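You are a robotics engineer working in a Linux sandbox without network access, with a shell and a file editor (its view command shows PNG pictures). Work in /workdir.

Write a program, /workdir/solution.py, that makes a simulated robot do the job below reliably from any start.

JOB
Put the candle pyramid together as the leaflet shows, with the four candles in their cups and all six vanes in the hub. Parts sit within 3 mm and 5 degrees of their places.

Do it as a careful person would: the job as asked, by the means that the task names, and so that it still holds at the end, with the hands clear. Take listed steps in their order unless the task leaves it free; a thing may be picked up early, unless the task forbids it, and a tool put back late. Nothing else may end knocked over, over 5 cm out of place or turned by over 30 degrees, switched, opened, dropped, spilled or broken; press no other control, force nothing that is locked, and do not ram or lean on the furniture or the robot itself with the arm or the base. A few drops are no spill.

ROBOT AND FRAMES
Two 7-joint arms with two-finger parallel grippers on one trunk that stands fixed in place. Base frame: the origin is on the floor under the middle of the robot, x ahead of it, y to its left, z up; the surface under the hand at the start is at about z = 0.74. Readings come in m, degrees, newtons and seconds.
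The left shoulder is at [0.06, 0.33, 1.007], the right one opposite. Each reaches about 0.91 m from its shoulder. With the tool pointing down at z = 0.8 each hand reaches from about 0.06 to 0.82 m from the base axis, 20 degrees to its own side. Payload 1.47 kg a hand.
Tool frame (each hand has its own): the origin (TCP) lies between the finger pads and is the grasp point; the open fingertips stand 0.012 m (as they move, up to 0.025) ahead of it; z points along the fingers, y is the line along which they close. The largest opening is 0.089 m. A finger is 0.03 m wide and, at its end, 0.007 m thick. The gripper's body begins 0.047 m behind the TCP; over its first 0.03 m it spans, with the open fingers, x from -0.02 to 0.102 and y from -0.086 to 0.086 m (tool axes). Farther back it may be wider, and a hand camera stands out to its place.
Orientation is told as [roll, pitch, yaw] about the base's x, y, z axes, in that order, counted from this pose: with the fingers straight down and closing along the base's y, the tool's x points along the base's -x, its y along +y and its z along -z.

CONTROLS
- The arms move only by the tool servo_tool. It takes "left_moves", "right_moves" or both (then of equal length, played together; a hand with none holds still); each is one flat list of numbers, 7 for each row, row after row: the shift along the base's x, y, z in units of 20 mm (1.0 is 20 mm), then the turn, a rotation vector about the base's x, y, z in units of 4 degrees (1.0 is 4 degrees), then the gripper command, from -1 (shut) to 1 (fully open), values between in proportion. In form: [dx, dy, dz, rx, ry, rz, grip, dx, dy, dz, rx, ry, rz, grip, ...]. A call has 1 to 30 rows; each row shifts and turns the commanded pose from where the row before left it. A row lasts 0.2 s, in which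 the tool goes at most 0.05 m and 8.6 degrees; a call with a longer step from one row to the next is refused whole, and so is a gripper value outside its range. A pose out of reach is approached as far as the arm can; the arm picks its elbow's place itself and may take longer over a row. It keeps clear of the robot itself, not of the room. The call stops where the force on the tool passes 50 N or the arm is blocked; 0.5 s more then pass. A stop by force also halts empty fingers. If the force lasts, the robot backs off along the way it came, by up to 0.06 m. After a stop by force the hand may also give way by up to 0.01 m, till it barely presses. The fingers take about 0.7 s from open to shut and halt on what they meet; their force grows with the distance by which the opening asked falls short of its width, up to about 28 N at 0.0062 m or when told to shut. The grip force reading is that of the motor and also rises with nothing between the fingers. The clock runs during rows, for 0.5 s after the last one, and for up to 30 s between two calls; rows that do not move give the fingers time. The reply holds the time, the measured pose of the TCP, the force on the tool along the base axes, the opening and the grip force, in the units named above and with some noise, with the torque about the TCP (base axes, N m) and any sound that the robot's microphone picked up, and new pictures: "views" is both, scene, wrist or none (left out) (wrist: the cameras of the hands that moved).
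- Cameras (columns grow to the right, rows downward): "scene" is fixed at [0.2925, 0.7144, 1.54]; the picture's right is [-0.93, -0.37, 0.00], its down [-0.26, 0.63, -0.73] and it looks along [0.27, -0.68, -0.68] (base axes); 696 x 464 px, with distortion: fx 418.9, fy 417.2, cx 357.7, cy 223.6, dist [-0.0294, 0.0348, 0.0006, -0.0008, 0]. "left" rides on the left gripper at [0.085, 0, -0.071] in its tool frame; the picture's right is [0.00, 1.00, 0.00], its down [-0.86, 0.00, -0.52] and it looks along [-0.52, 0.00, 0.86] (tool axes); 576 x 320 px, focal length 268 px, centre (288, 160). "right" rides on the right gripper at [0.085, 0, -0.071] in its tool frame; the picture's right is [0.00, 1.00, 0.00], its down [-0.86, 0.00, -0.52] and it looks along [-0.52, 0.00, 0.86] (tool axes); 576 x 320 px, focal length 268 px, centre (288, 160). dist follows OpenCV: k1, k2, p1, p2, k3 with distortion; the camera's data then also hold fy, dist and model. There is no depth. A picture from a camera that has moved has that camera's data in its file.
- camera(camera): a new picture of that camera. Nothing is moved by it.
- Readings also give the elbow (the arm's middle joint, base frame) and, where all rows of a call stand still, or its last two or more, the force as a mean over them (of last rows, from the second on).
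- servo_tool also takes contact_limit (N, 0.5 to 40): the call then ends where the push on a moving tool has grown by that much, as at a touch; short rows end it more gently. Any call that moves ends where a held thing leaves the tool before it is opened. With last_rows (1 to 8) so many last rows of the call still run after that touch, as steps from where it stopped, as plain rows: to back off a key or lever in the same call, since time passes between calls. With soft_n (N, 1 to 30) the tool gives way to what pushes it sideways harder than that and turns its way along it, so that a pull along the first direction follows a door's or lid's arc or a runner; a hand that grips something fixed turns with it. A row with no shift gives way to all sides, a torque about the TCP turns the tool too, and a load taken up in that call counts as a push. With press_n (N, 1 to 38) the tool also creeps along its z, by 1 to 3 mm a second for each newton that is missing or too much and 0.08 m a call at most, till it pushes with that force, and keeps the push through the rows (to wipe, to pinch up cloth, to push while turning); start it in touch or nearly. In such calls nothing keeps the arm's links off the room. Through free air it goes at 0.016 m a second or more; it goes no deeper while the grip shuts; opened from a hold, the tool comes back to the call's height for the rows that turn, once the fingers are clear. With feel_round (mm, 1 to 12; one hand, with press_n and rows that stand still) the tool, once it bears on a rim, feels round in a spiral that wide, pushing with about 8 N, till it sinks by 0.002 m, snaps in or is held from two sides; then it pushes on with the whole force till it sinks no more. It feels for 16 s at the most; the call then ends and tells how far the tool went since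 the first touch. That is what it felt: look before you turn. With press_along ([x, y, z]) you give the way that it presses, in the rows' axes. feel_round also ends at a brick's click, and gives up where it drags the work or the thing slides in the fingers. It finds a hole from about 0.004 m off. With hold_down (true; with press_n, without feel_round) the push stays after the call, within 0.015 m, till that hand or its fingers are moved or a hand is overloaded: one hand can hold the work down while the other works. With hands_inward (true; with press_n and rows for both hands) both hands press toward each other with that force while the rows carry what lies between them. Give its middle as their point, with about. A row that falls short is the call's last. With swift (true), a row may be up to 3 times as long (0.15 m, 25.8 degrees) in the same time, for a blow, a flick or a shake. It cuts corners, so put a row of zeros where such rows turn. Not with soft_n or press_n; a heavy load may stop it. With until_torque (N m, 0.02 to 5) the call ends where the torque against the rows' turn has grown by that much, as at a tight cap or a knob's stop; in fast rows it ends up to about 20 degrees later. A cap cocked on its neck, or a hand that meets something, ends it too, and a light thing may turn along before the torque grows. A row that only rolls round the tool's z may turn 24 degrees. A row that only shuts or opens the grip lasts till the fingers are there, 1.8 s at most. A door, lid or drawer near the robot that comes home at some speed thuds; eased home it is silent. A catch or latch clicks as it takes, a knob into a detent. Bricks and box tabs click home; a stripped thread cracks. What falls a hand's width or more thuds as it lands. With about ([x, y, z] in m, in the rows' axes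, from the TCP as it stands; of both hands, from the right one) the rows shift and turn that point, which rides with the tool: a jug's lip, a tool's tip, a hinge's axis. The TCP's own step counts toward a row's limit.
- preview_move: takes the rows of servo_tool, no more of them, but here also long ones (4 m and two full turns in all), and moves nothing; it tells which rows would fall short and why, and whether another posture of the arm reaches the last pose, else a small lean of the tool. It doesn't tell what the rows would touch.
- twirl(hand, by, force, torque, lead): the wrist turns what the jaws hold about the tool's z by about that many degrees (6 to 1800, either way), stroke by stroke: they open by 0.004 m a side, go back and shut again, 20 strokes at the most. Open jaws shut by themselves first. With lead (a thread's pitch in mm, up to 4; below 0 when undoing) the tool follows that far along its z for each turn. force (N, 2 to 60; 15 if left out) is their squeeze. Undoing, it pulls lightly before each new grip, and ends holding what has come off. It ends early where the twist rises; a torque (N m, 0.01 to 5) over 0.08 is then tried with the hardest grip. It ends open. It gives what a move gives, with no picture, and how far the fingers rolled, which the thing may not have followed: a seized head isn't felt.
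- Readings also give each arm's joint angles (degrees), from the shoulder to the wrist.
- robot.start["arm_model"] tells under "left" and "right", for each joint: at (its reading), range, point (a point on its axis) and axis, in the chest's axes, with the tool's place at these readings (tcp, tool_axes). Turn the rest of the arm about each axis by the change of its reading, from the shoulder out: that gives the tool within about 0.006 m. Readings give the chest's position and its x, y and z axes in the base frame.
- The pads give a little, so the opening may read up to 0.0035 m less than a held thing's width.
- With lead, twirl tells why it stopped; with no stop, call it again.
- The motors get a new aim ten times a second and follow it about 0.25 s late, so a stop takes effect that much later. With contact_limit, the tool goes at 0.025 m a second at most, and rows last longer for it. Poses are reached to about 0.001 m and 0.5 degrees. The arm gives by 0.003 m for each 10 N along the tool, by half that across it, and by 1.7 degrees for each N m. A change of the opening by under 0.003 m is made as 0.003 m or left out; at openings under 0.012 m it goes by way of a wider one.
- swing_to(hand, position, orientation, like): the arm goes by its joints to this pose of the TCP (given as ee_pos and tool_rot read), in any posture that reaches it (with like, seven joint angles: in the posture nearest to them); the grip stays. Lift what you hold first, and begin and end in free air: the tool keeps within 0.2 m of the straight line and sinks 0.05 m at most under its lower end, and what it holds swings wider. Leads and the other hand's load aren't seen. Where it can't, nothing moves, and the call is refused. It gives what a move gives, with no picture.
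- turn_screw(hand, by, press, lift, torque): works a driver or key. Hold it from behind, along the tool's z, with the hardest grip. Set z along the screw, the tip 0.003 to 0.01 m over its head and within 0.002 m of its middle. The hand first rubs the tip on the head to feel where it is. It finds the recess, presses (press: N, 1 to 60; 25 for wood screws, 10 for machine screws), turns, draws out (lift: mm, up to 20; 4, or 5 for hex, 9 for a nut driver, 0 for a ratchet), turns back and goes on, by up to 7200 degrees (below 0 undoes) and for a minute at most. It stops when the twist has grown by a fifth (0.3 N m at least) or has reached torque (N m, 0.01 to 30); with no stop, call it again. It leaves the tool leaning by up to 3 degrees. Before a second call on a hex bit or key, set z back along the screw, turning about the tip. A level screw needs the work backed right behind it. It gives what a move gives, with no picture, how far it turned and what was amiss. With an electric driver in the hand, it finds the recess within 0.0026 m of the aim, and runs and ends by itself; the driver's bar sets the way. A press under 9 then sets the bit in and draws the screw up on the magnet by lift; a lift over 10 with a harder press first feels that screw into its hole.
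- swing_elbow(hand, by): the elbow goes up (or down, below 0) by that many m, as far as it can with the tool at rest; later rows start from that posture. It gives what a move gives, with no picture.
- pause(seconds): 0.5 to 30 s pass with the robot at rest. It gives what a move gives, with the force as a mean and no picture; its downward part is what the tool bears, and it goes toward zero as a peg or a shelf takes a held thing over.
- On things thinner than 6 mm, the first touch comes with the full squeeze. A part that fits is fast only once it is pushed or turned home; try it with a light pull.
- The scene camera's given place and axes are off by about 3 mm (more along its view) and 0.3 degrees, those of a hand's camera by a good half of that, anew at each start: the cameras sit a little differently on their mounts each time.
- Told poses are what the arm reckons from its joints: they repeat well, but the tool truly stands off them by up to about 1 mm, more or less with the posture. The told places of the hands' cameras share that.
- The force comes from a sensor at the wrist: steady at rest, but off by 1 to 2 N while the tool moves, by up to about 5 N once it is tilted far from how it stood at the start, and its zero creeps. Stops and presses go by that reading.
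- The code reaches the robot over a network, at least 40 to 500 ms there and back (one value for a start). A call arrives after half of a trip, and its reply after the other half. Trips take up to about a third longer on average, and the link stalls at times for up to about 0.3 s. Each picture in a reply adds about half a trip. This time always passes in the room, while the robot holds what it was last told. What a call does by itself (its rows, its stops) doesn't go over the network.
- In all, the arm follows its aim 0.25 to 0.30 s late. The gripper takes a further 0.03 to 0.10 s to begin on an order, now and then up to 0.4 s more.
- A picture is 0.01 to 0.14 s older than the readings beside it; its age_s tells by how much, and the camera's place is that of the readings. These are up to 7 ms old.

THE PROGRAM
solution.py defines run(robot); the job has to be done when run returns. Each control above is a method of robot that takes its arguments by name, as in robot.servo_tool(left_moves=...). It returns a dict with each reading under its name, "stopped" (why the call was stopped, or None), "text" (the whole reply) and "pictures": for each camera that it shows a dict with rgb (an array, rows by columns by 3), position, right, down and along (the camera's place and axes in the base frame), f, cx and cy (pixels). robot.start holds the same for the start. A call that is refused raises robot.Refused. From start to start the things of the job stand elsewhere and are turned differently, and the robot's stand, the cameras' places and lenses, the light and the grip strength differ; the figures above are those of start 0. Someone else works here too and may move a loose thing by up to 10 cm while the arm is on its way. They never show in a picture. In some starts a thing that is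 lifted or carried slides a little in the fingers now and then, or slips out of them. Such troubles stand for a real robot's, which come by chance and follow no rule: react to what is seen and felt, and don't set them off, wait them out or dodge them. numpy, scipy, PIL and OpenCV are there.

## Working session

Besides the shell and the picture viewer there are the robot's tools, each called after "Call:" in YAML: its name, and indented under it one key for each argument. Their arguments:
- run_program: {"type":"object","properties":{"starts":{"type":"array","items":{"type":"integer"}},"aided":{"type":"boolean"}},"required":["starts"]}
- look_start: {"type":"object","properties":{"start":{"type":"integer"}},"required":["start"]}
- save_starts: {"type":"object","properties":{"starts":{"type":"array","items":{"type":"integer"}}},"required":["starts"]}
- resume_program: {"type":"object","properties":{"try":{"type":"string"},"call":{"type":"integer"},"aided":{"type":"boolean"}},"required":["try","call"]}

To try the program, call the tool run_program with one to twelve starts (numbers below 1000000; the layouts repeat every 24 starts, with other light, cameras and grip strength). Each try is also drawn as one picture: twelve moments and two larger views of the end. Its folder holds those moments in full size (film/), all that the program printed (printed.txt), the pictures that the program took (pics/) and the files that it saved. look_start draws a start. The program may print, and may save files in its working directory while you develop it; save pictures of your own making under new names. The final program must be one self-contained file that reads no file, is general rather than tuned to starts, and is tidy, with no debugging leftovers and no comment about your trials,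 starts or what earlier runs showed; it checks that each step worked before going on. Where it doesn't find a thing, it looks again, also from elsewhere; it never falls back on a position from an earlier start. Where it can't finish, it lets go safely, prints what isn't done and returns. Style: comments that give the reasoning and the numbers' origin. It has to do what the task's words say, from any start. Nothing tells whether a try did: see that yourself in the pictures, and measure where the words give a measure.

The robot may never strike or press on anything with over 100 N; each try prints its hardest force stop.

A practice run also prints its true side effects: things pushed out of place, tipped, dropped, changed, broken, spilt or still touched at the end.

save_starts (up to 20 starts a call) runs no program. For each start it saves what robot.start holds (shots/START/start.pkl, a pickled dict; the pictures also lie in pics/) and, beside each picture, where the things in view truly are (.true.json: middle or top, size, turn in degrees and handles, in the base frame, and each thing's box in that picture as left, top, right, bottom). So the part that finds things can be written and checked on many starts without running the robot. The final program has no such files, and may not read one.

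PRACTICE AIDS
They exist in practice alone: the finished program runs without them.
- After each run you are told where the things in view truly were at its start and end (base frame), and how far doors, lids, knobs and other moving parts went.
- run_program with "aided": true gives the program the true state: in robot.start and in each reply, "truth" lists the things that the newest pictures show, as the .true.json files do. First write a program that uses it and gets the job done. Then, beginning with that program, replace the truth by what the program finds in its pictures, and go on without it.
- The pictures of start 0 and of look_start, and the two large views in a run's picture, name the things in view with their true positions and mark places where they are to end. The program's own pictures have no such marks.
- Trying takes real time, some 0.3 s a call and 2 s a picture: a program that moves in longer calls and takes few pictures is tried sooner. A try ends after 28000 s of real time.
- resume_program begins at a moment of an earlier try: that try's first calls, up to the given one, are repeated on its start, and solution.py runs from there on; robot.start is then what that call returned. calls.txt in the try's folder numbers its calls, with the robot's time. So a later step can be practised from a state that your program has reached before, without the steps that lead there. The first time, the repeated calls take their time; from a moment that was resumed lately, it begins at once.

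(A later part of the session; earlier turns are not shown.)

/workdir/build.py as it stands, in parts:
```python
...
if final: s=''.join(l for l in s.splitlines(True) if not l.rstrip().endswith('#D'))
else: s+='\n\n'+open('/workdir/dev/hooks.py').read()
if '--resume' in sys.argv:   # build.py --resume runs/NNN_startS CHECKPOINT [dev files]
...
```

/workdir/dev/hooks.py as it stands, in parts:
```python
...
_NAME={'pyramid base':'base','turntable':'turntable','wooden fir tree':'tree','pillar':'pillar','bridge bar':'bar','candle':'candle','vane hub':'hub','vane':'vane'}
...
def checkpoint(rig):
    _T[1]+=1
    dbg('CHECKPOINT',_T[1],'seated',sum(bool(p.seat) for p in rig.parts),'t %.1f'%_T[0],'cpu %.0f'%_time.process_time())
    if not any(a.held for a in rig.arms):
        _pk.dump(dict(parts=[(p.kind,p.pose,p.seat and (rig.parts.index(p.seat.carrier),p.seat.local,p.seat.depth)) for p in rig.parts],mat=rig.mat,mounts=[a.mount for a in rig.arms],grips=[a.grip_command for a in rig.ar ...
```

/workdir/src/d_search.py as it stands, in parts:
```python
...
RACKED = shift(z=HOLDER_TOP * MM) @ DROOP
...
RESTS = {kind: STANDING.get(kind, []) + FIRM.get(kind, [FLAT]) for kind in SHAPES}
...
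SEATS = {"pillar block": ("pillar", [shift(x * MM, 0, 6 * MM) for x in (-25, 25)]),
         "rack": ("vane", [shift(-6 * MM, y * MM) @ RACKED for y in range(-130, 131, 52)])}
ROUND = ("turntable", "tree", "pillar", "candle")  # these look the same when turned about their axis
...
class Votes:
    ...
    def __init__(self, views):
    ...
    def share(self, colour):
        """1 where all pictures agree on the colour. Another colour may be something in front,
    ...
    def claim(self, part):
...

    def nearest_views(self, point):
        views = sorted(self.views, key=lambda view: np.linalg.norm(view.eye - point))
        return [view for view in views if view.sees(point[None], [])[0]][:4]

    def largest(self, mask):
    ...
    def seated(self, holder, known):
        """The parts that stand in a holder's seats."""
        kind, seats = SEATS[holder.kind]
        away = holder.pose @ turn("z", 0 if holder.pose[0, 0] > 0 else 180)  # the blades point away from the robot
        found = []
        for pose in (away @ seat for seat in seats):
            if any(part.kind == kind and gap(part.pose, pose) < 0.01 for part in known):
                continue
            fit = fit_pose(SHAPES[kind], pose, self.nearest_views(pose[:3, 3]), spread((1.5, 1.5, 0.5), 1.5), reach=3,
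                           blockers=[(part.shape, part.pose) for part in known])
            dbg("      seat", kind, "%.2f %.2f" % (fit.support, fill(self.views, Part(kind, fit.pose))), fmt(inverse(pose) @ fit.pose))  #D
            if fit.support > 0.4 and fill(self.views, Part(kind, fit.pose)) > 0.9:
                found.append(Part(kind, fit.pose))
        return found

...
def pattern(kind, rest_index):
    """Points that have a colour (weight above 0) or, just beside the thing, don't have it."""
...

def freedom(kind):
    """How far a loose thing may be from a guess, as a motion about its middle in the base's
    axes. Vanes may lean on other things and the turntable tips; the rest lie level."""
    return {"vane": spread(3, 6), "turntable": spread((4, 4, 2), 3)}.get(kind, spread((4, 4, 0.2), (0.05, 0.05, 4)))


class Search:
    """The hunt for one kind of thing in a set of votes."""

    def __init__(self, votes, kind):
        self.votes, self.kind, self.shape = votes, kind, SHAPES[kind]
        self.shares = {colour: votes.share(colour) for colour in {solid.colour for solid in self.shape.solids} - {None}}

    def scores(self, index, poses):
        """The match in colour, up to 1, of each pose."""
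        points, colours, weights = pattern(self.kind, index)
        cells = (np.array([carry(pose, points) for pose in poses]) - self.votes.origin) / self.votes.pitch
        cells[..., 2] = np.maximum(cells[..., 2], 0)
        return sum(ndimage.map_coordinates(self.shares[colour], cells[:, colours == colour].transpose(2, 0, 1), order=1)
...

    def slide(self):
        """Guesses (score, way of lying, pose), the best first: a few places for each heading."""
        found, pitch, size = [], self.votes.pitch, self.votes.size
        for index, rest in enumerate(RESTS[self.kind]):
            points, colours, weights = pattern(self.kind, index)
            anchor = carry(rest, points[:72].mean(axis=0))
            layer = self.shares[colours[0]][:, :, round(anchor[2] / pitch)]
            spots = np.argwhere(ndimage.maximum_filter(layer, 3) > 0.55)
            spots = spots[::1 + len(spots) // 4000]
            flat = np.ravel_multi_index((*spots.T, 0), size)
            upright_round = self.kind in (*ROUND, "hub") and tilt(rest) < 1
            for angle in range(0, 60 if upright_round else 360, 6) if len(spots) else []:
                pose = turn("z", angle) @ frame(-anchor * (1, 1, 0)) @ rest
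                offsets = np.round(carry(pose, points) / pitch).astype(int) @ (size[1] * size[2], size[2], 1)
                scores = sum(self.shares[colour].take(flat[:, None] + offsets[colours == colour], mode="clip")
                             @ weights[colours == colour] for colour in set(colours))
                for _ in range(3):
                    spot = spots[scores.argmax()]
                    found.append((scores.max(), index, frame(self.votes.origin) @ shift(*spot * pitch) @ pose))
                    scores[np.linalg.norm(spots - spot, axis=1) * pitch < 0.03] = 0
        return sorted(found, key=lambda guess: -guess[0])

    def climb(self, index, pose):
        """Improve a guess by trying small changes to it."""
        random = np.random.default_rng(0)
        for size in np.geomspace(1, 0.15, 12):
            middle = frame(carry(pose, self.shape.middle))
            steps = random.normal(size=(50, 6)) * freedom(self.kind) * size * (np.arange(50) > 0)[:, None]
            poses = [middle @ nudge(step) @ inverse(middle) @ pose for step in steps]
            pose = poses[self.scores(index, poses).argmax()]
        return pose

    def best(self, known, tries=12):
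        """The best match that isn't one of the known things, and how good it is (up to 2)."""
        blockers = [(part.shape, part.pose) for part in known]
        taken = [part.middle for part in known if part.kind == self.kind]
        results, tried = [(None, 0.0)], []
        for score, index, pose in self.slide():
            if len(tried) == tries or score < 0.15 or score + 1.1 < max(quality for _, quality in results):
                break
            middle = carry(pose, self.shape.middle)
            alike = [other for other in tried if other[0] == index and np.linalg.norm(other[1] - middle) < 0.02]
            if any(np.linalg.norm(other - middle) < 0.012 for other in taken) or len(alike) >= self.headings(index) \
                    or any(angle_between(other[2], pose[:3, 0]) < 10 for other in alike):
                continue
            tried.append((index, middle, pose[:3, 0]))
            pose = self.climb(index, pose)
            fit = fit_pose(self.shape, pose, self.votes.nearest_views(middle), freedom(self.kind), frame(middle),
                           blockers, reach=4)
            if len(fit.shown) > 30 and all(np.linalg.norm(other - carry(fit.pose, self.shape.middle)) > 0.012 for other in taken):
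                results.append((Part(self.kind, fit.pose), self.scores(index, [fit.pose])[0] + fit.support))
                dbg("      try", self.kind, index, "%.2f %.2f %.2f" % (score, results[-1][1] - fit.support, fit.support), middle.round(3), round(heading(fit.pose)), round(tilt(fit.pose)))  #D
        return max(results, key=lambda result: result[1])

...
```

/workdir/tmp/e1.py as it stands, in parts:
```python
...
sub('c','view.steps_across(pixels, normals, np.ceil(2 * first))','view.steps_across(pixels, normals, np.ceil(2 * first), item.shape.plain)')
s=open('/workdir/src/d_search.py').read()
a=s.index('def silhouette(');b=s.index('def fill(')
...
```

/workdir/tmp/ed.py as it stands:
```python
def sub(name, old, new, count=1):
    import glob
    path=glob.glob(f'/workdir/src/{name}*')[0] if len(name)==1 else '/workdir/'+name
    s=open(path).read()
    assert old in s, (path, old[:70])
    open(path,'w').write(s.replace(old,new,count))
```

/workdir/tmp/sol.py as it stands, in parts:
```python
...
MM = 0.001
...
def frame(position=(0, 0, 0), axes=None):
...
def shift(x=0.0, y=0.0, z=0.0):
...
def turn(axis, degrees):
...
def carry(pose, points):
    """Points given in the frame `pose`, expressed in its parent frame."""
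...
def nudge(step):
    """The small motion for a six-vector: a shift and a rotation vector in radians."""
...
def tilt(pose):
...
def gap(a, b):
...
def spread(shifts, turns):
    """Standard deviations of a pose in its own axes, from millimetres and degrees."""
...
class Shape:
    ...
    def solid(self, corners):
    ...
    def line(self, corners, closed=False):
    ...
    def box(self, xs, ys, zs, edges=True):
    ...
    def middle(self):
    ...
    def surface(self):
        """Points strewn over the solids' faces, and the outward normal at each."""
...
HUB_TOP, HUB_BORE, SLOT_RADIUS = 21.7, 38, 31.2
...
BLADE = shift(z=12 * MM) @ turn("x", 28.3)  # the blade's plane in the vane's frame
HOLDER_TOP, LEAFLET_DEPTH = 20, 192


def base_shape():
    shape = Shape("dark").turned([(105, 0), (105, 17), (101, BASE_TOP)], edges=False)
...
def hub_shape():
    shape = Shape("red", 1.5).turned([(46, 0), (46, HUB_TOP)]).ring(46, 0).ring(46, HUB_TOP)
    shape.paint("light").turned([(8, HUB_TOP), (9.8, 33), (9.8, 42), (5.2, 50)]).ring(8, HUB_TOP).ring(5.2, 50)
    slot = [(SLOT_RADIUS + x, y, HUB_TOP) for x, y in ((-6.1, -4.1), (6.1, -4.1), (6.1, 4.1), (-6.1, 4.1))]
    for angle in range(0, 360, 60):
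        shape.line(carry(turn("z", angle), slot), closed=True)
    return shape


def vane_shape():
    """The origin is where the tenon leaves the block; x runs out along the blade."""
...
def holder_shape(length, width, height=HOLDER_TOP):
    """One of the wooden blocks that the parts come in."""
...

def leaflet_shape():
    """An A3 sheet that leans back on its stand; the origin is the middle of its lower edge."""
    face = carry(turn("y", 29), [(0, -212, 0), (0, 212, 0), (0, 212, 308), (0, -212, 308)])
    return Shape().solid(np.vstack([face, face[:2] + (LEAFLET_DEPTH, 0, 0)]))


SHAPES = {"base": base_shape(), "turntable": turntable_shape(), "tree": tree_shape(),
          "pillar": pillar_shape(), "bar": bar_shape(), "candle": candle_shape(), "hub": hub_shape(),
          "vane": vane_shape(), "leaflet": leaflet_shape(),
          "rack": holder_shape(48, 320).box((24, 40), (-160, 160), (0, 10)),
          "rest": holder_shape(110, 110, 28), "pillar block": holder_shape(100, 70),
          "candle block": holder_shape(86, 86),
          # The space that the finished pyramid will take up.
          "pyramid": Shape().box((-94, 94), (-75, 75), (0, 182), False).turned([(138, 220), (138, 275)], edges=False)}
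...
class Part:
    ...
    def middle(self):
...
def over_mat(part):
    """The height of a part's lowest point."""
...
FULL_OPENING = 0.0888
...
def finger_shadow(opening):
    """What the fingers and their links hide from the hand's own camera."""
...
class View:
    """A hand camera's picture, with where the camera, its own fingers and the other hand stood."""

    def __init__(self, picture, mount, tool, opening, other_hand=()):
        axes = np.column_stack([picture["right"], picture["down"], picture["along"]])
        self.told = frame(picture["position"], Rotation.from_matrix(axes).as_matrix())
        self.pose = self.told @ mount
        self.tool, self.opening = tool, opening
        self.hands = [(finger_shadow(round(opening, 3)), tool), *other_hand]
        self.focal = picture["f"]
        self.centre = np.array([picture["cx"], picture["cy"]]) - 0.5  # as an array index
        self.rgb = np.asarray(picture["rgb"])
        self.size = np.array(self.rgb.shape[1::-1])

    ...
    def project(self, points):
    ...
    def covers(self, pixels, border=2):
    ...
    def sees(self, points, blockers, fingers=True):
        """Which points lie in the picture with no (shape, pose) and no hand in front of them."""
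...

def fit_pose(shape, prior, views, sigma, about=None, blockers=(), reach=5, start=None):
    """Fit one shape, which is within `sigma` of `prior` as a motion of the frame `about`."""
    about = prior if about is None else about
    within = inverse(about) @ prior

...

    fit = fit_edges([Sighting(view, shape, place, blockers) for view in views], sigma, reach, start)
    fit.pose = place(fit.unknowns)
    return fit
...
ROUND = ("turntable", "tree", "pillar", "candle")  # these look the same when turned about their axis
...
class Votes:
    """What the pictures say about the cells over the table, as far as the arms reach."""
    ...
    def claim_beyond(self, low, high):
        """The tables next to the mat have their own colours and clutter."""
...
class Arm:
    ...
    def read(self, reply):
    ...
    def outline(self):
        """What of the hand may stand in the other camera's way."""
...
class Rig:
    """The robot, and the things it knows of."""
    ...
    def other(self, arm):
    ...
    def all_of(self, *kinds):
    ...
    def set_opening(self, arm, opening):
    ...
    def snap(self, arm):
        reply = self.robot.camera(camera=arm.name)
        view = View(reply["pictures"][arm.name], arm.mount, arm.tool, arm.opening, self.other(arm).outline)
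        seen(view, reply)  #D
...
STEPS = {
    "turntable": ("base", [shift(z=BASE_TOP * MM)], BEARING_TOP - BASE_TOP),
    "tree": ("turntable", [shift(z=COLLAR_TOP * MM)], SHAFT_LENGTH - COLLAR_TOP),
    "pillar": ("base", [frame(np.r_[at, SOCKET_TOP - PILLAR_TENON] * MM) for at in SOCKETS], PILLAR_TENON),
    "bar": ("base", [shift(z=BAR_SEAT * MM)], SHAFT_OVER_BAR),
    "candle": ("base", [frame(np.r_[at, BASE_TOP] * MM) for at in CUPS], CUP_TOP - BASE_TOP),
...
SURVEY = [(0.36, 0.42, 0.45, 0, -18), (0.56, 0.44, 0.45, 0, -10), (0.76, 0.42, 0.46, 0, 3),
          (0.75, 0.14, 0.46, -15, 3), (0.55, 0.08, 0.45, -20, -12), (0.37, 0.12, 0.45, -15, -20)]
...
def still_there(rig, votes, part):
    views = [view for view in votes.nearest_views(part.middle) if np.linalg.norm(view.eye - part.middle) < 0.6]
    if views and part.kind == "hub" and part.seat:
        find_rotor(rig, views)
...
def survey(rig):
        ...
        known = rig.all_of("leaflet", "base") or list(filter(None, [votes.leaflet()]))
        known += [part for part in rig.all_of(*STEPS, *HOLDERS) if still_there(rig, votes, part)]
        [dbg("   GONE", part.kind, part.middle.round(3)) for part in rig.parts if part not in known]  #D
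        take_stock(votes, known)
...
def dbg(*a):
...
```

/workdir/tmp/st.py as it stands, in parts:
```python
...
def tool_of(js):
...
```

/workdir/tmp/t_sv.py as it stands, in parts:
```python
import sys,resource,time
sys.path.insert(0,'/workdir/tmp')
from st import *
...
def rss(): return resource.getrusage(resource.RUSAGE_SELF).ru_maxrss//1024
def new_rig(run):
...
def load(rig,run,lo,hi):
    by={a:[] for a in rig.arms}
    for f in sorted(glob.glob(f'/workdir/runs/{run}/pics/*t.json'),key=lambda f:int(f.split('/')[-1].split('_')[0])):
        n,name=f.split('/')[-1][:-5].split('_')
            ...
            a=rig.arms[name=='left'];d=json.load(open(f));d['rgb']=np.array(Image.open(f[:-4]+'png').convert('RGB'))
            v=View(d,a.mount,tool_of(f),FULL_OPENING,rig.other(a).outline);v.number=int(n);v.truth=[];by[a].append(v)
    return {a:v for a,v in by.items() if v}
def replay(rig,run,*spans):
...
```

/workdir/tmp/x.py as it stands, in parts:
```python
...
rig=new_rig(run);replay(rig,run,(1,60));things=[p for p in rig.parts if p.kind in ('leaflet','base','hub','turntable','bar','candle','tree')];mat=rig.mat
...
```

```bash
cd /workdir && python3 - <<'E'
import sys; sys.path.insert(0,'tmp')
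from ed import sub
# rack slots
sub('b','''    slot = [(SLOT_RADIUS + x, y, HUB_TOP) for x, y in ((-6.1, -4.1), (6.1, -4.1), (6.1, 4.1), (-6.1, 4.1))]
    for angle in range(0, 360, 60):
        shape.line(carry(turn("z", angle), slot), closed=True)
''','''    for angle in range(0, 360, 60):
        shape.line(carry(turn("z", angle), SLOT + (SLOT_RADIUS, 0, HUB_TOP)), closed=True)
''')
sub('b','''HOLDER_TOP, LEAFLET_DEPTH = 20, 192
''','''HOLDER_TOP, LEAFLET_DEPTH = 20, 192
SLOT = np.array([(-6.1, -4.1, 0), (6.1, -4.1, 0), (6.1, 4.1, 0), (-6.1, 4.1, 0)])  # for a vane's tenon
RACK_SLOTS = np.array([(-6, y, HOLDER_TOP) for y in range(-130, 131, 52)])
''')
sub('b','''def leaflet_shape():''','''def rack_shape():
    shape = holder_shape(48, 320).box((24, 40), (-160, 160), (0, 10))
    for at in RACK_SLOTS:
        shape.line(SLOT + at, closed=True)
    return shape


def leaflet_shape():''')
sub('b','''          "vane": vane_shape(), "leaflet": leaflet_shape(),
          "rack": holder_shape(48, 320).box((24, 40), (-160, 160), (0, 10)),
          "rest": holder_shape(110, 110, 28), "pillar block": holder_shape(100, 70),
          "candle block": holder_shape(86, 86),
''','''          "vane": vane_shape(), "leaflet": leaflet_shape(), "rack": rack_shape(),
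          "rest": holder_shape(110, 110, 28), "pillar block": holder_shape(100, 70),
          "candle block": holder_shape(86, 86),
''')
sub('d','[shift(-6 * MM, y * MM) @ RACKED for y in range(-130, 131, 52)]','[shift(*at[:2] * MM) @ RACKED for at in RACK_SLOTS]')
# one hand's views
sub('c','''    def __init__(self, picture, mount, tool, opening, other_hand=()):
        axes = np.column_stack([picture["right"], picture["down"], picture["along"]])
        self.told = frame(picture["position"], Rotation.from_matrix(axes).as_matrix())
        self.pose = self.told @ mount
        self.tool, self.opening = tool, opening
        self.hands = [(finger_shadow(round(opening, 3)), tool), *other_hand]
''','''    def __init__(self, picture, arm, other):
        axes = np.column_stack([picture["right"], picture["down"], picture["along"]])
        self.told = frame(picture["position"], Rotation.from_matrix(axes).as_matrix())
        self.pose = self.told @ arm.mount
        self.arm, self.tool, self.opening = arm, arm.tool, arm.opening
        self.hands = arm.outline[:1] + other.outline
''')
sub('e','View(reply["pictures"][arm.name], arm.mount, arm.tool, arm.opening, self.other(arm).outline)','View(reply["pictures"][arm.name], arm, self.other(arm))')
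sub('d','''    def nearest_views(self, point):
        views = sorted(self.views, key=lambda view: np.linalg.norm(view.eye - point))
        return [view for view in views if view.sees(point[None], [])[0]][:4]
''','''    def nearest_views(self, part, blockers):
        """The four closest and clearest pictures of a part. All are from one hand, as the arms' readings differ a little."""
        points = carry(part.pose, part.shape.surface[0][:12])
        views = sorted((view for view in self.views if view.covers(view.project(part.middle))),
                       key=lambda view: np.linalg.norm(view.eye - part.middle) - 0.3 * view.sees(points, blockers).mean())
        return [view for view in views if view.arm is views[0].arm][:4]
''')
sub('d','''        found = []
        for pose in (away @ seat for seat in seats):
            if any(part.kind == kind and gap(part.pose, pose) < 0.01 for part in known):
                continue
            fit = fit_pose(SHAPES[kind], pose, self.nearest_views(pose[:3, 3]), spread((1.5, 1.5, 0.5), 1.5), reach=3,
                           blockers=[(part.shape, part.pose) for part in known])
''','''        found, blockers = [], [(part.shape, part.pose) for part in known]
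        for pose in (away @ seat for seat in seats):
            if any(part.kind == kind and gap(part.pose, pose) < 0.01 for part in known):
                continue
            fit = fit_pose(SHAPES[kind], pose, self.nearest_views(Part(kind, pose), blockers),
                           spread((1.5, 1.5, 0.5), 1.5), pose, blockers, reach=3)
''')
sub('c','''def fit_pose(shape, prior, views, sigma, about=None, blockers=(), reach=5, start=None):
    """Fit one shape, which is within `sigma` of `prior` as a motion of the frame `about`."""
    about = prior if about is None else about
''','''def fit_pose(shape, prior, views, sigma, about, blockers, reach):
    """Fit one shape, which is within `sigma` of `prior` as a motion of the frame `about`."""
''')
sub('c','for view in views], sigma, reach, start)','for view in views], sigma, reach)')
sub('g','''    views = [view for view in votes.nearest_views(part.middle) if np.linalg.norm(view.eye - part.middle) < 0.6]
''','''    views = [view for view in votes.nearest_views(part, rig.blockers(part)) if np.linalg.norm(view.eye - part.middle) < 0.6]
''')
sub('g','''        known += [part for part in rig.all_of(*STEPS, *HOLDERS) if still_there(rig, votes, part)]
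''','''        # A part may have been missed because its holder was placed wrongly, so a second look finds these anew.
        trusted = rig.all_of(*STEPS, *HOLDERS) if spots is SURVEY else rig.all_of(*STEPS)
        known += [part for part in trusted if still_there(rig, votes, part)]
''')
s=open('src/d_search.py').read()
a=s.index('def freedom(kind):');b=s.index('class Search:')
s=s[:a]+s[b:]
s=s.replace('''        self.shares = {colour: votes.share(colour) for colour in {solid.colour for solid in self.shape.solids} - {None}}
''','''        self.shares = {colour: votes.share(colour) for colour in {solid.colour for solid in self.shape.solids} - {None}}

    def freedom(self):
        """How far the thing may be from a guess, as a motion about its middle in the base's
        axes. Vanes may lean on other things and the turntable tips; the rest lie level."""
        return {"vane": spread(3, 6), "turntable": spread((4, 4, 2), 3)}.get(self.kind, spread((4, 4, 0.2), (0.05, 0.05, 4)))
''')
s=s.replace('freedom(self.kind) * size','self.freedom() * size')
s=s.replace('''            fit = fit_pose(self.shape, pose, self.votes.nearest_views(middle), freedom(self.kind), frame(middle),
                           blockers, reach=4)
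''','''            views = self.votes.nearest_views(Part(self.kind, pose), blockers)
            fit = fit_pose(self.shape, pose, views, self.freedom(), frame(middle), blockers, reach=4)
''')
s=s.replace('def slide(self):','def guesses(self):').replace('in self.slide():','in self.guesses():')
a=s.index('KIT = {')
s=s[:a]+'''class FallenSearch(Search):
    """The hunt for a part that has fallen onto or against something, and may lie at any height and slant."""

    def freedom(self):
        return spread(4, 8)

    def guesses(self, count=4000):
        found, random = [], np.random.default_rng(0)
        for index, rest in enumerate(RESTS[self.kind]):
            points, colours, _ = pattern(self.kind, index)
            centred = frame(-carry(rest, points[:72].mean(axis=0))) @ rest
            spots = self.votes.origin + self.votes.pitch * np.argwhere(self.shares[colours[0]] > 0.5)
            if len(spots):
                poses = [frame(spot) @ turn("z", random.uniform(0, 360)) @ nudge(random.normal(size=6) * spread(2, 20)) @ centred
                         for spot in random.choice(spots, count)]
                found += zip(self.scores(index, poses), itertools.repeat(index), poses)
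        return sorted(found, key=lambda guess: -guess[0])

    def headings(self, index):
        return 4


KIT = {"base": 1, "hub": 1, "turntable": 1, "tree": 1, "bar": 1, "candle": 4, "vane": 6, "pillar": 2}
HOLDERS = ("rack", "pillar block", "candle block", "rest")


def take_stock(votes, known):
    """Add what the votes show to the known things. Light wood comes last: first the
    holders with what stands in them, so that only loose pieces are left over."""
    def add(part):
        votes.claim(part)
        known.append(part)

    def hunt(kinds, least):
        for kind in kinds:
            while sum(part.kind == kind for part in known) < KIT.get(kind, 1):
                part, quality = Search(votes, kind).best(known)
                dbg("   found", kind, "%.2f" % quality, part and part.middle.round(3))  #D
                if kind in STEPS and quality < 1.3:
                    fallen, its_quality = FallenSearch(votes, kind).best(known)
                    dbg("   fallen", kind, "%.2f" % its_quality, fallen and (fallen.middle.round(3), round(tilt(fallen.pose))))  #D
                    if its_quality - 0.1 > quality:  # more freedom fits a little better by chance
                        part, quality = fallen, its_quality - 0.1
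                if quality < least:
                    break
                add(part)

    for part in known:
        votes.claim(part)
    # A match earns up to 1 for its colours and 1 for its edges. Half of that is asked for; less in the rare
    # colours, where nothing else is like it. One block is much like another, so the clear ones come first.
    hunt(("base", "hub", "turntable", "bar", "candle"), 0.9)
    hunt(("tree",), 0.65)
    hunt(HOLDERS, 1.25)
    hunt(HOLDERS, 1.05)
    for holder in [part for part in known if part.kind in SEATS]:
        for part in votes.seated(holder, known):
            add(part)
    hunt(("vane", "pillar"), 1.0)
'''
open('src/d_search.py','w').write(s)
sub('tmp/t_sv.py','v=View(d,a.mount,tool_of(f),FULL_OPENING,rig.other(a).outline);','a.tool=tool_of(f);a.opening=FULL_OPENING;v=View(d,a,rig.other(a));a.tool=a.rest;')
E
python3 build.py && python3 tmp/t_sv.py 029_start1008 1-60,61-110 | grep -v seat; python3 tmp/x.py
```

```text
rss 85
mount right [1.4, 0.4, 3.5, 0.0, 0.2, 0.0] 0.79
mount left [-1.8, -2.3, -2.1, -0.1, 0.2, 0.2] 0.76
   found base 1.39 [ 0.531 -0.099  0.764]
   found hub 1.52 [0.564 0.1   0.766]
   found turntable 1.53 [ 0.675 -0.288  0.856]
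   found bar 1.78 [0.415 0.135 0.748]
   found candle 1.57 [ 0.562 -0.397  0.784]
   found candle 1.58 [ 0.563 -0.443  0.784]
   found candle 1.57 [ 0.516 -0.444  0.784]
   found candle 1.48 [ 0.516 -0.398  0.784]
   found tree 1.45 [ 0.516 -0.29   0.778]
   found rack 1.73 [0.686 0.193 0.75 ]
   found pillar block 1.62 [ 0.734 -0.425  0.751]
   found candle block 1.60 [ 0.539 -0.42   0.751]
   found rest 0.53 [0.737 0.209 0.755]
   found rest 0.53 [0.737 0.209 0.755]
   found vane 1.77 [0.558 0.198 0.753]
   found vane 1.76 [0.486 0.359 0.753]
   found vane 1.73 [ 0.787 -0.175  0.754]
   found vane 1.71 [0.673 0.443 0.754]
rss 182 cpu 19.8
[0.686 0.193 0.75 ] 0 1.73 2 | [0.686 0.193 0.75 ] 0 1.73 2 | [0.686 0.193 0.75 ] 0 1.74 2 | [0.686 0.194 0.75 ] 0 1.73 2 | [0.686 0.194 0.75 ] 0 1.73 2 | [0.686 0.193 0.75 ] 0 1.74 2 | [0.686 0.193 0.75 ] 0 1.74 2 | [0.686 0.193 0.75 ] 0 1.73 2 | [0.686 0.193 0.75 ] 0 1.73 2 | [0.686 0.193 0.75 ] 0 1.73 2 | [0.686 0.193 0.75 ] 0 1.73 2 | [0.686 0.193 0.75 ] 0 1.73 2 | [0.686 0.193 0.75 ] 0 1.73 2 | [0.686 0.193 0.75 ] 0 1.74 2 | [0.686 0.193 0.75 ] 0 1.74 2 | [0.686 0.193 0.75 ] 0 1.73 2 | [0.686 0.193 0.75 ] 0 1.74 2 | [0.686 0.193 0.75 ] 0 1.74 2 | [0.686 0.193 0.75 ] 0 1.74 2 | [0.686 0.193 0.75 ] 0 1.74 2 | [0.686 0.193 0.75 ] 0 1.74 2 | [0.686 0.193 0.75 ] 0 1.73 2 | [0.686 0.193 0.75 ] 0 1.73 2 | [0.686 0.193 0.75 ] 0 1.73 2 | [0.686 0.193 0.75 ] 0 1.74 2 | 
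```

```bash
cd /workdir && cat > tmp/t_all.py <<'E'
import sys;sys.path.insert(0,'/workdir/tmp')
from t_sv import *
import os;os.chdir('/tmp')
cv2.setNumThreads(1)
NAME=sol._NAME
for run in sys.argv[1:]:
    run=run.split('/')[-1];log=[]
    sol.dbg=lambda *a: log.append(' '.join(map(str,a)).strip())
    nums=sorted(int(f.split('/')[-1].split('_')[0]) for f in glob.glob(f'/workdir/runs/{run}/pics/*t.json'))[2:]
    rig=new_rig(run);t=time.process_time();replay(rig,run,(1,nums[11]));t=time.process_time()-t
    s=int(run.split('start')[1])%24
    T={(x['name'],tuple(x['centre'])):x for f in glob.glob(f'/workdir/shots/{s}/pics/*.true.json') for x in json.load(open(f))['things']}
    out=[]
    for x in T.values():
        k=NAME.get(x['name'])
        if not k: continue
        p=min(rig.all_of(k),key=lambda p:np.linalg.norm(p.middle-x['centre']),default=None)
        d=np.linalg.norm(p.middle-x['centre']) if p else 1
        if d>.0055 or abs(tilt(p.pose)-x['tilt'])>4 and k!='bar': out.append('%s e%.0f dt%.0f'%(k,d*1000,tilt(p.pose)-x['tilt'] if p else 0))
    out+=[l[:22] for l in log if l.startswith('fallen') or l.startswith('found') and float(l.split('[')[0].replace('None','').split()[-1])<1.3 and 'rest' not in l]
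    by=load(rig,run,1,nums[11]);votes=Votes(sum(by.values(),[]));votes.claim_beyond(*rig.mat)
    for p in rig.parts: votes.claim(p)
    fp=['%s %.2f/%.2f'%(k[:4],Search(votes,k).best(rig.parts)[1],FallenSearch(votes,k).best(rig.parts)[1]) for k in STEPS]
    print(run,'%.0fs'%t,len(rig.parts),'; '.join(out),'| FP',' '.join(f for f in fp if float(f[-4:])>0.55),rss(),flush=True)
E
export OMP_NUM_THREADS=1 OPENBLAS_NUM_THREADS=1; (python3 tmp/t_all.py runs/029_start100{1,2,3,4,5,6,7,9} > tmp/o1.txt 2>&1 &  python3 tmp/t_all.py runs/029_start101{0,1,2} runs/022_start{29,31,38,39} > tmp/o2.txt 2>&1; wait); cat tmp/o1.txt tmp/o2.txt
```

```text
029_start1001 20s 21 fallen candle 1.37 (ar; fallen candle 1.37 (ar | FP pill 0.57/0.81 vane 0.80/0.80 234
029_start1002 17s 21  | FP pill 0.72/0.95 vane 1.01/0.85 234
029_start1003 14s 22  | FP turn 0.49/1.00 cand 0.56/0.78 vane 0.53/0.61 234
029_start1004 14s 21  | FP turn 0.48/1.00 pill 0.62/0.92 vane 0.82/0.86 234
029_start1005 14s 22 candle e16 dt1; found candle 1.23 [ 0.; fallen candle 1.36 (ar | FP bar 0.00/0.74 cand 0.55/0.91 238
029_start1006 12s 22  | FP turn 0.00/0.56 vane 0.00/0.75 238
029_start1007 14s 21 turntable e8 dt5; found tree 1.14 [ 0.79; fallen tree 1.14 (arra | FP turn 0.34/1.03 pill 0.68/0.84 vane 1.03/1.02 238
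029_start1009 12s 22  | FP pill 0.00/0.71 vane 0.44/0.59 238
029_start1010 15s 22 candle e15 dt0; found candle 1.27 [ 0.; fallen candle 1.38 (ar | FP  244
029_start1011 12s 22  | FP turn 0.00/0.63 vane 0.41/0.60 244
029_start1012 16s 22 found base 1.27 [ 0.41; found candle 1.27 [ 0.; fallen candle 1.31 (ar; found tree 1.15 [ 0.53; fallen tree 1.14 (arra | FP cand 0.42/0.75 vane 0.55/0.57 244
022_start29 13s 22  | FP turn 0.74/0.89 vane 0.00/0.58 244
022_start31 15s 21 found base 1.29 [ 0.55; found candle 1.21 [ 0.; fallen candle 1.33 (ar | FP pill 0.59/0.80 vane 0.85/0.88 244
022_start38 13s 21  | FP pill 0.61/0.84 vane 1.02/1.03 244
022_start39 17s 22 turntable e9 dt6; found candle 1.29 [ 0.; fallen candle 1.33 (ar; found candle 1.25 [ 0.; fallen candle 1.28 (ar; found tree 0.94 [ 0.74; fallen tree 0.99 (arra | FP vane 0.53/0.76 244
```

```bash
cd /workdir && python3 - <<'E'
import json,glob
print(sorted({(s,x['tilt'],x['centre'][2]) for s in range(24) for f in glob.glob(f'/workdir/shots/{s}/pics/*.true.json') for x in json.load(open(f))['things'] if x['name']=='turntable'},key=lambda a:a[1:]))
import sys; sys.path.insert(0,'tmp')
from ed import sub
sub('d','''                if kind in STEPS and quality < 1.3:
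                    fallen, its_quality = FallenSearch(votes, kind).best(known)
''','''                if kind in STEPS and quality < least + 0.2:
                    fallen, its_quality = FallenSearch(votes, kind).best(known)
''')
sub('d','''                    if its_quality - 0.1 > quality:  # more freedom fits a little better by chance
                        part, quality = fallen, its_quality - 0.1
''','''                    if its_quality - 0.2 > quality:  # more freedom fits a little better by chance
                        part, quality = fallen, its_quality - 0.1
''')
sub('dev/hooks.py',"'cpu %.0f'%_time.process_time())","'cpu %.0f'%_time.process_time(),'rss',__import__('resource').getrusage(0).ru_maxrss//1024)")
E
cat > dev/drop.py <<'E'
CHANCE=dict(turntable=.3,tree=.35,pillar=.35,bar=.35,candle=.3,hub=.5,vane=.2)
_pick,_move,_checkpoint=pick,Rig.move,checkpoint
_D=dict(rng=None,armed=None,last=-1,same=0,done=set())
def pick(rig,arm,part,grip):
    _pick(rig,arm,part,grip)
    if _D['rng'] is None: _D['rng']=np.random.default_rng()
    n=sum(bool(p.seat) for p in rig.parts)
    if n not in _D['done'] and _D['rng'].random()<CHANCE[part.kind]: _D['armed']=arm
    _D['done'].add(n)
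def _dropping(rig,arm,poses,slack=0.006):
    if arm is _D['armed'] and arm.held:
        _D['armed']=None;k=int(_D['rng'].integers(2,max(3,min(11,len(poses)-3))))
        rows=rig.rows(arm,poses[:k+2]);r=np.reshape(rows[arm.name+'_moves'],(-1,7));r[k-2:,6]=2*(arm.opening+0.012)/FULL_OPENING-1
        reply=rig.robot.servo_tool(**{arm.name+'_moves':r.ravel().tolist()});arm.read(reply)
        dbg('TROUBLE DROP',arm.held.kind,arm.held.middle.round(3),'h %.0f'%(over_mat(arm.held)*1000));kind=arm.held.kind
        rig.robot.pause(seconds=2);tr=rig.robot.camera(camera='scene').get('truth');tr=(tr['things'] if isinstance(tr,dict) else tr) or []
        dbg('TROUBLE LIES',[(t['centre'],t['tilt']) for t in tr if _NAME.get(t['name'])==kind and not any(np.linalg.norm(p.middle-t['centre'])<0.008 for p in rig.all_of(kind))])
        rig.set_opening(arm,0)
    _move(rig,arm,poses,slack)
Rig.move=_dropping
def checkpoint(rig):
    _checkpoint(rig);n=sum(bool(p.seat) for p in rig.parts)
    _D['same']=_D['same']+1 if n==_D['last'] else 0;_D['last']=n
    if _D['same']>5: raise SystemExit
E
python3 build.py dev/drop.py
```

```text
[(22, 0, 0.848), (3, 0, 0.848), (15, 0, 0.848), (13, 0, 0.848), (5, 0, 0.848), (1, 0, 0.848), (8, 0, 0.848), (2, 0, 0.848), (10, 0, 0.848), (21, 0, 0.848), (14, 0, 0.854), (9, 0, 0.854), (20, 0, 0.854), (23, 0, 0.854), (11, 0, 0.854), (6, 0, 0.854), (17, 0, 0.854), (7, 0, 0.854), (18, 0, 0.854), (0, 0, 0.854), (12, 0, 0.854), (4, 27, 0.838), (16, 27, 0.838), (19, 27, 0.838)]
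```

```bash
cd /workdir && python3 - <<'E'
import sys; sys.path.insert(0,'tmp')
from ed import sub
sub('d','''    def freedom(self):
        """How far the thing may be from a guess, as a motion about its middle in the base's
        axes. Vanes may lean on other things and the turntable tips; the rest lie level."""
        return {"vane": spread(3, 6), "turntable": spread((4, 4, 2), 3)}.get(self.kind, spread((4, 4, 0.2), (0.05, 0.05, 4)))
''','''    def upright(self, index):
        return tilt(RESTS[self.kind][index]) < 1

    def freedom(self, index):
        """How far the thing may be from a guess, as a motion about its middle in the base's axes.
        Vanes may lean on other things and a tipped turntable on its figures; the rest lie level."""
        level = spread((4, 4, 0.2), (0.05, 0.05, 4))
        return level if self.upright(index) else {"vane": spread(3, 6), "turntable": spread((4, 4, 2), 3)}.get(self.kind, level)
''')
sub('d','self.freedom() * size','self.freedom(index) * size')
sub('d','self.freedom(), frame(middle)','self.freedom(index), frame(middle)')
sub('d','''    def freedom(self):
        return spread(4, 8)''','''    def freedom(self, index):
        return spread(4, 8)''')
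sub('d','''        upright = tilt(RESTS[self.kind][index]) < 1
        return 4 if self.kind == "hub" else 1 if upright and self.kind in ROUND else 2''','''        return 4 if self.kind == "hub" else 1 if self.upright(index) and self.kind in ROUND else 2''')
E
python3 build.py dev/drop.py && python3 tmp/t_sv.py 029_start1007 1-58 | grep -v seat
```

```text
rss 85
mount right [-1.1, 0.5, -0.9, -0.1, 0.1, 0.1] 0.76
mount left [0.4, -0.8, 0.8, 0.0, 0.0, 0.2] 0.75
   found base 1.40 [ 0.457 -0.046  0.764]
   found hub 1.73 [0.564 0.203 0.766]
   found turntable 1.63 [ 0.782 -0.103  0.855]
   found bar 1.78 [0.393 0.248 0.748]
   found candle 1.48 [ 0.515 -0.31   0.784]
   found candle 1.46 [ 0.553 -0.285  0.784]
   found candle 1.42 [ 0.529 -0.246  0.784]
   found candle 1.33 [ 0.49  -0.271  0.784]
   found tree 1.14 [ 0.797 -0.231  0.778]
   found rack 1.60 [0.687 0.294 0.75 ]
   found pillar block 1.65 [ 0.718 -0.377  0.751]
   found candle block 1.45 [ 0.521 -0.278  0.751]
   found rest 0.59 [0.723 0.354 0.754]
   found rest 0.59 [0.723 0.354 0.754]
   found vane 1.80 [0.497 0.474 0.753]
   found vane 1.74 [0.552 0.367 0.753]
rss 182 cpu 17.8
```

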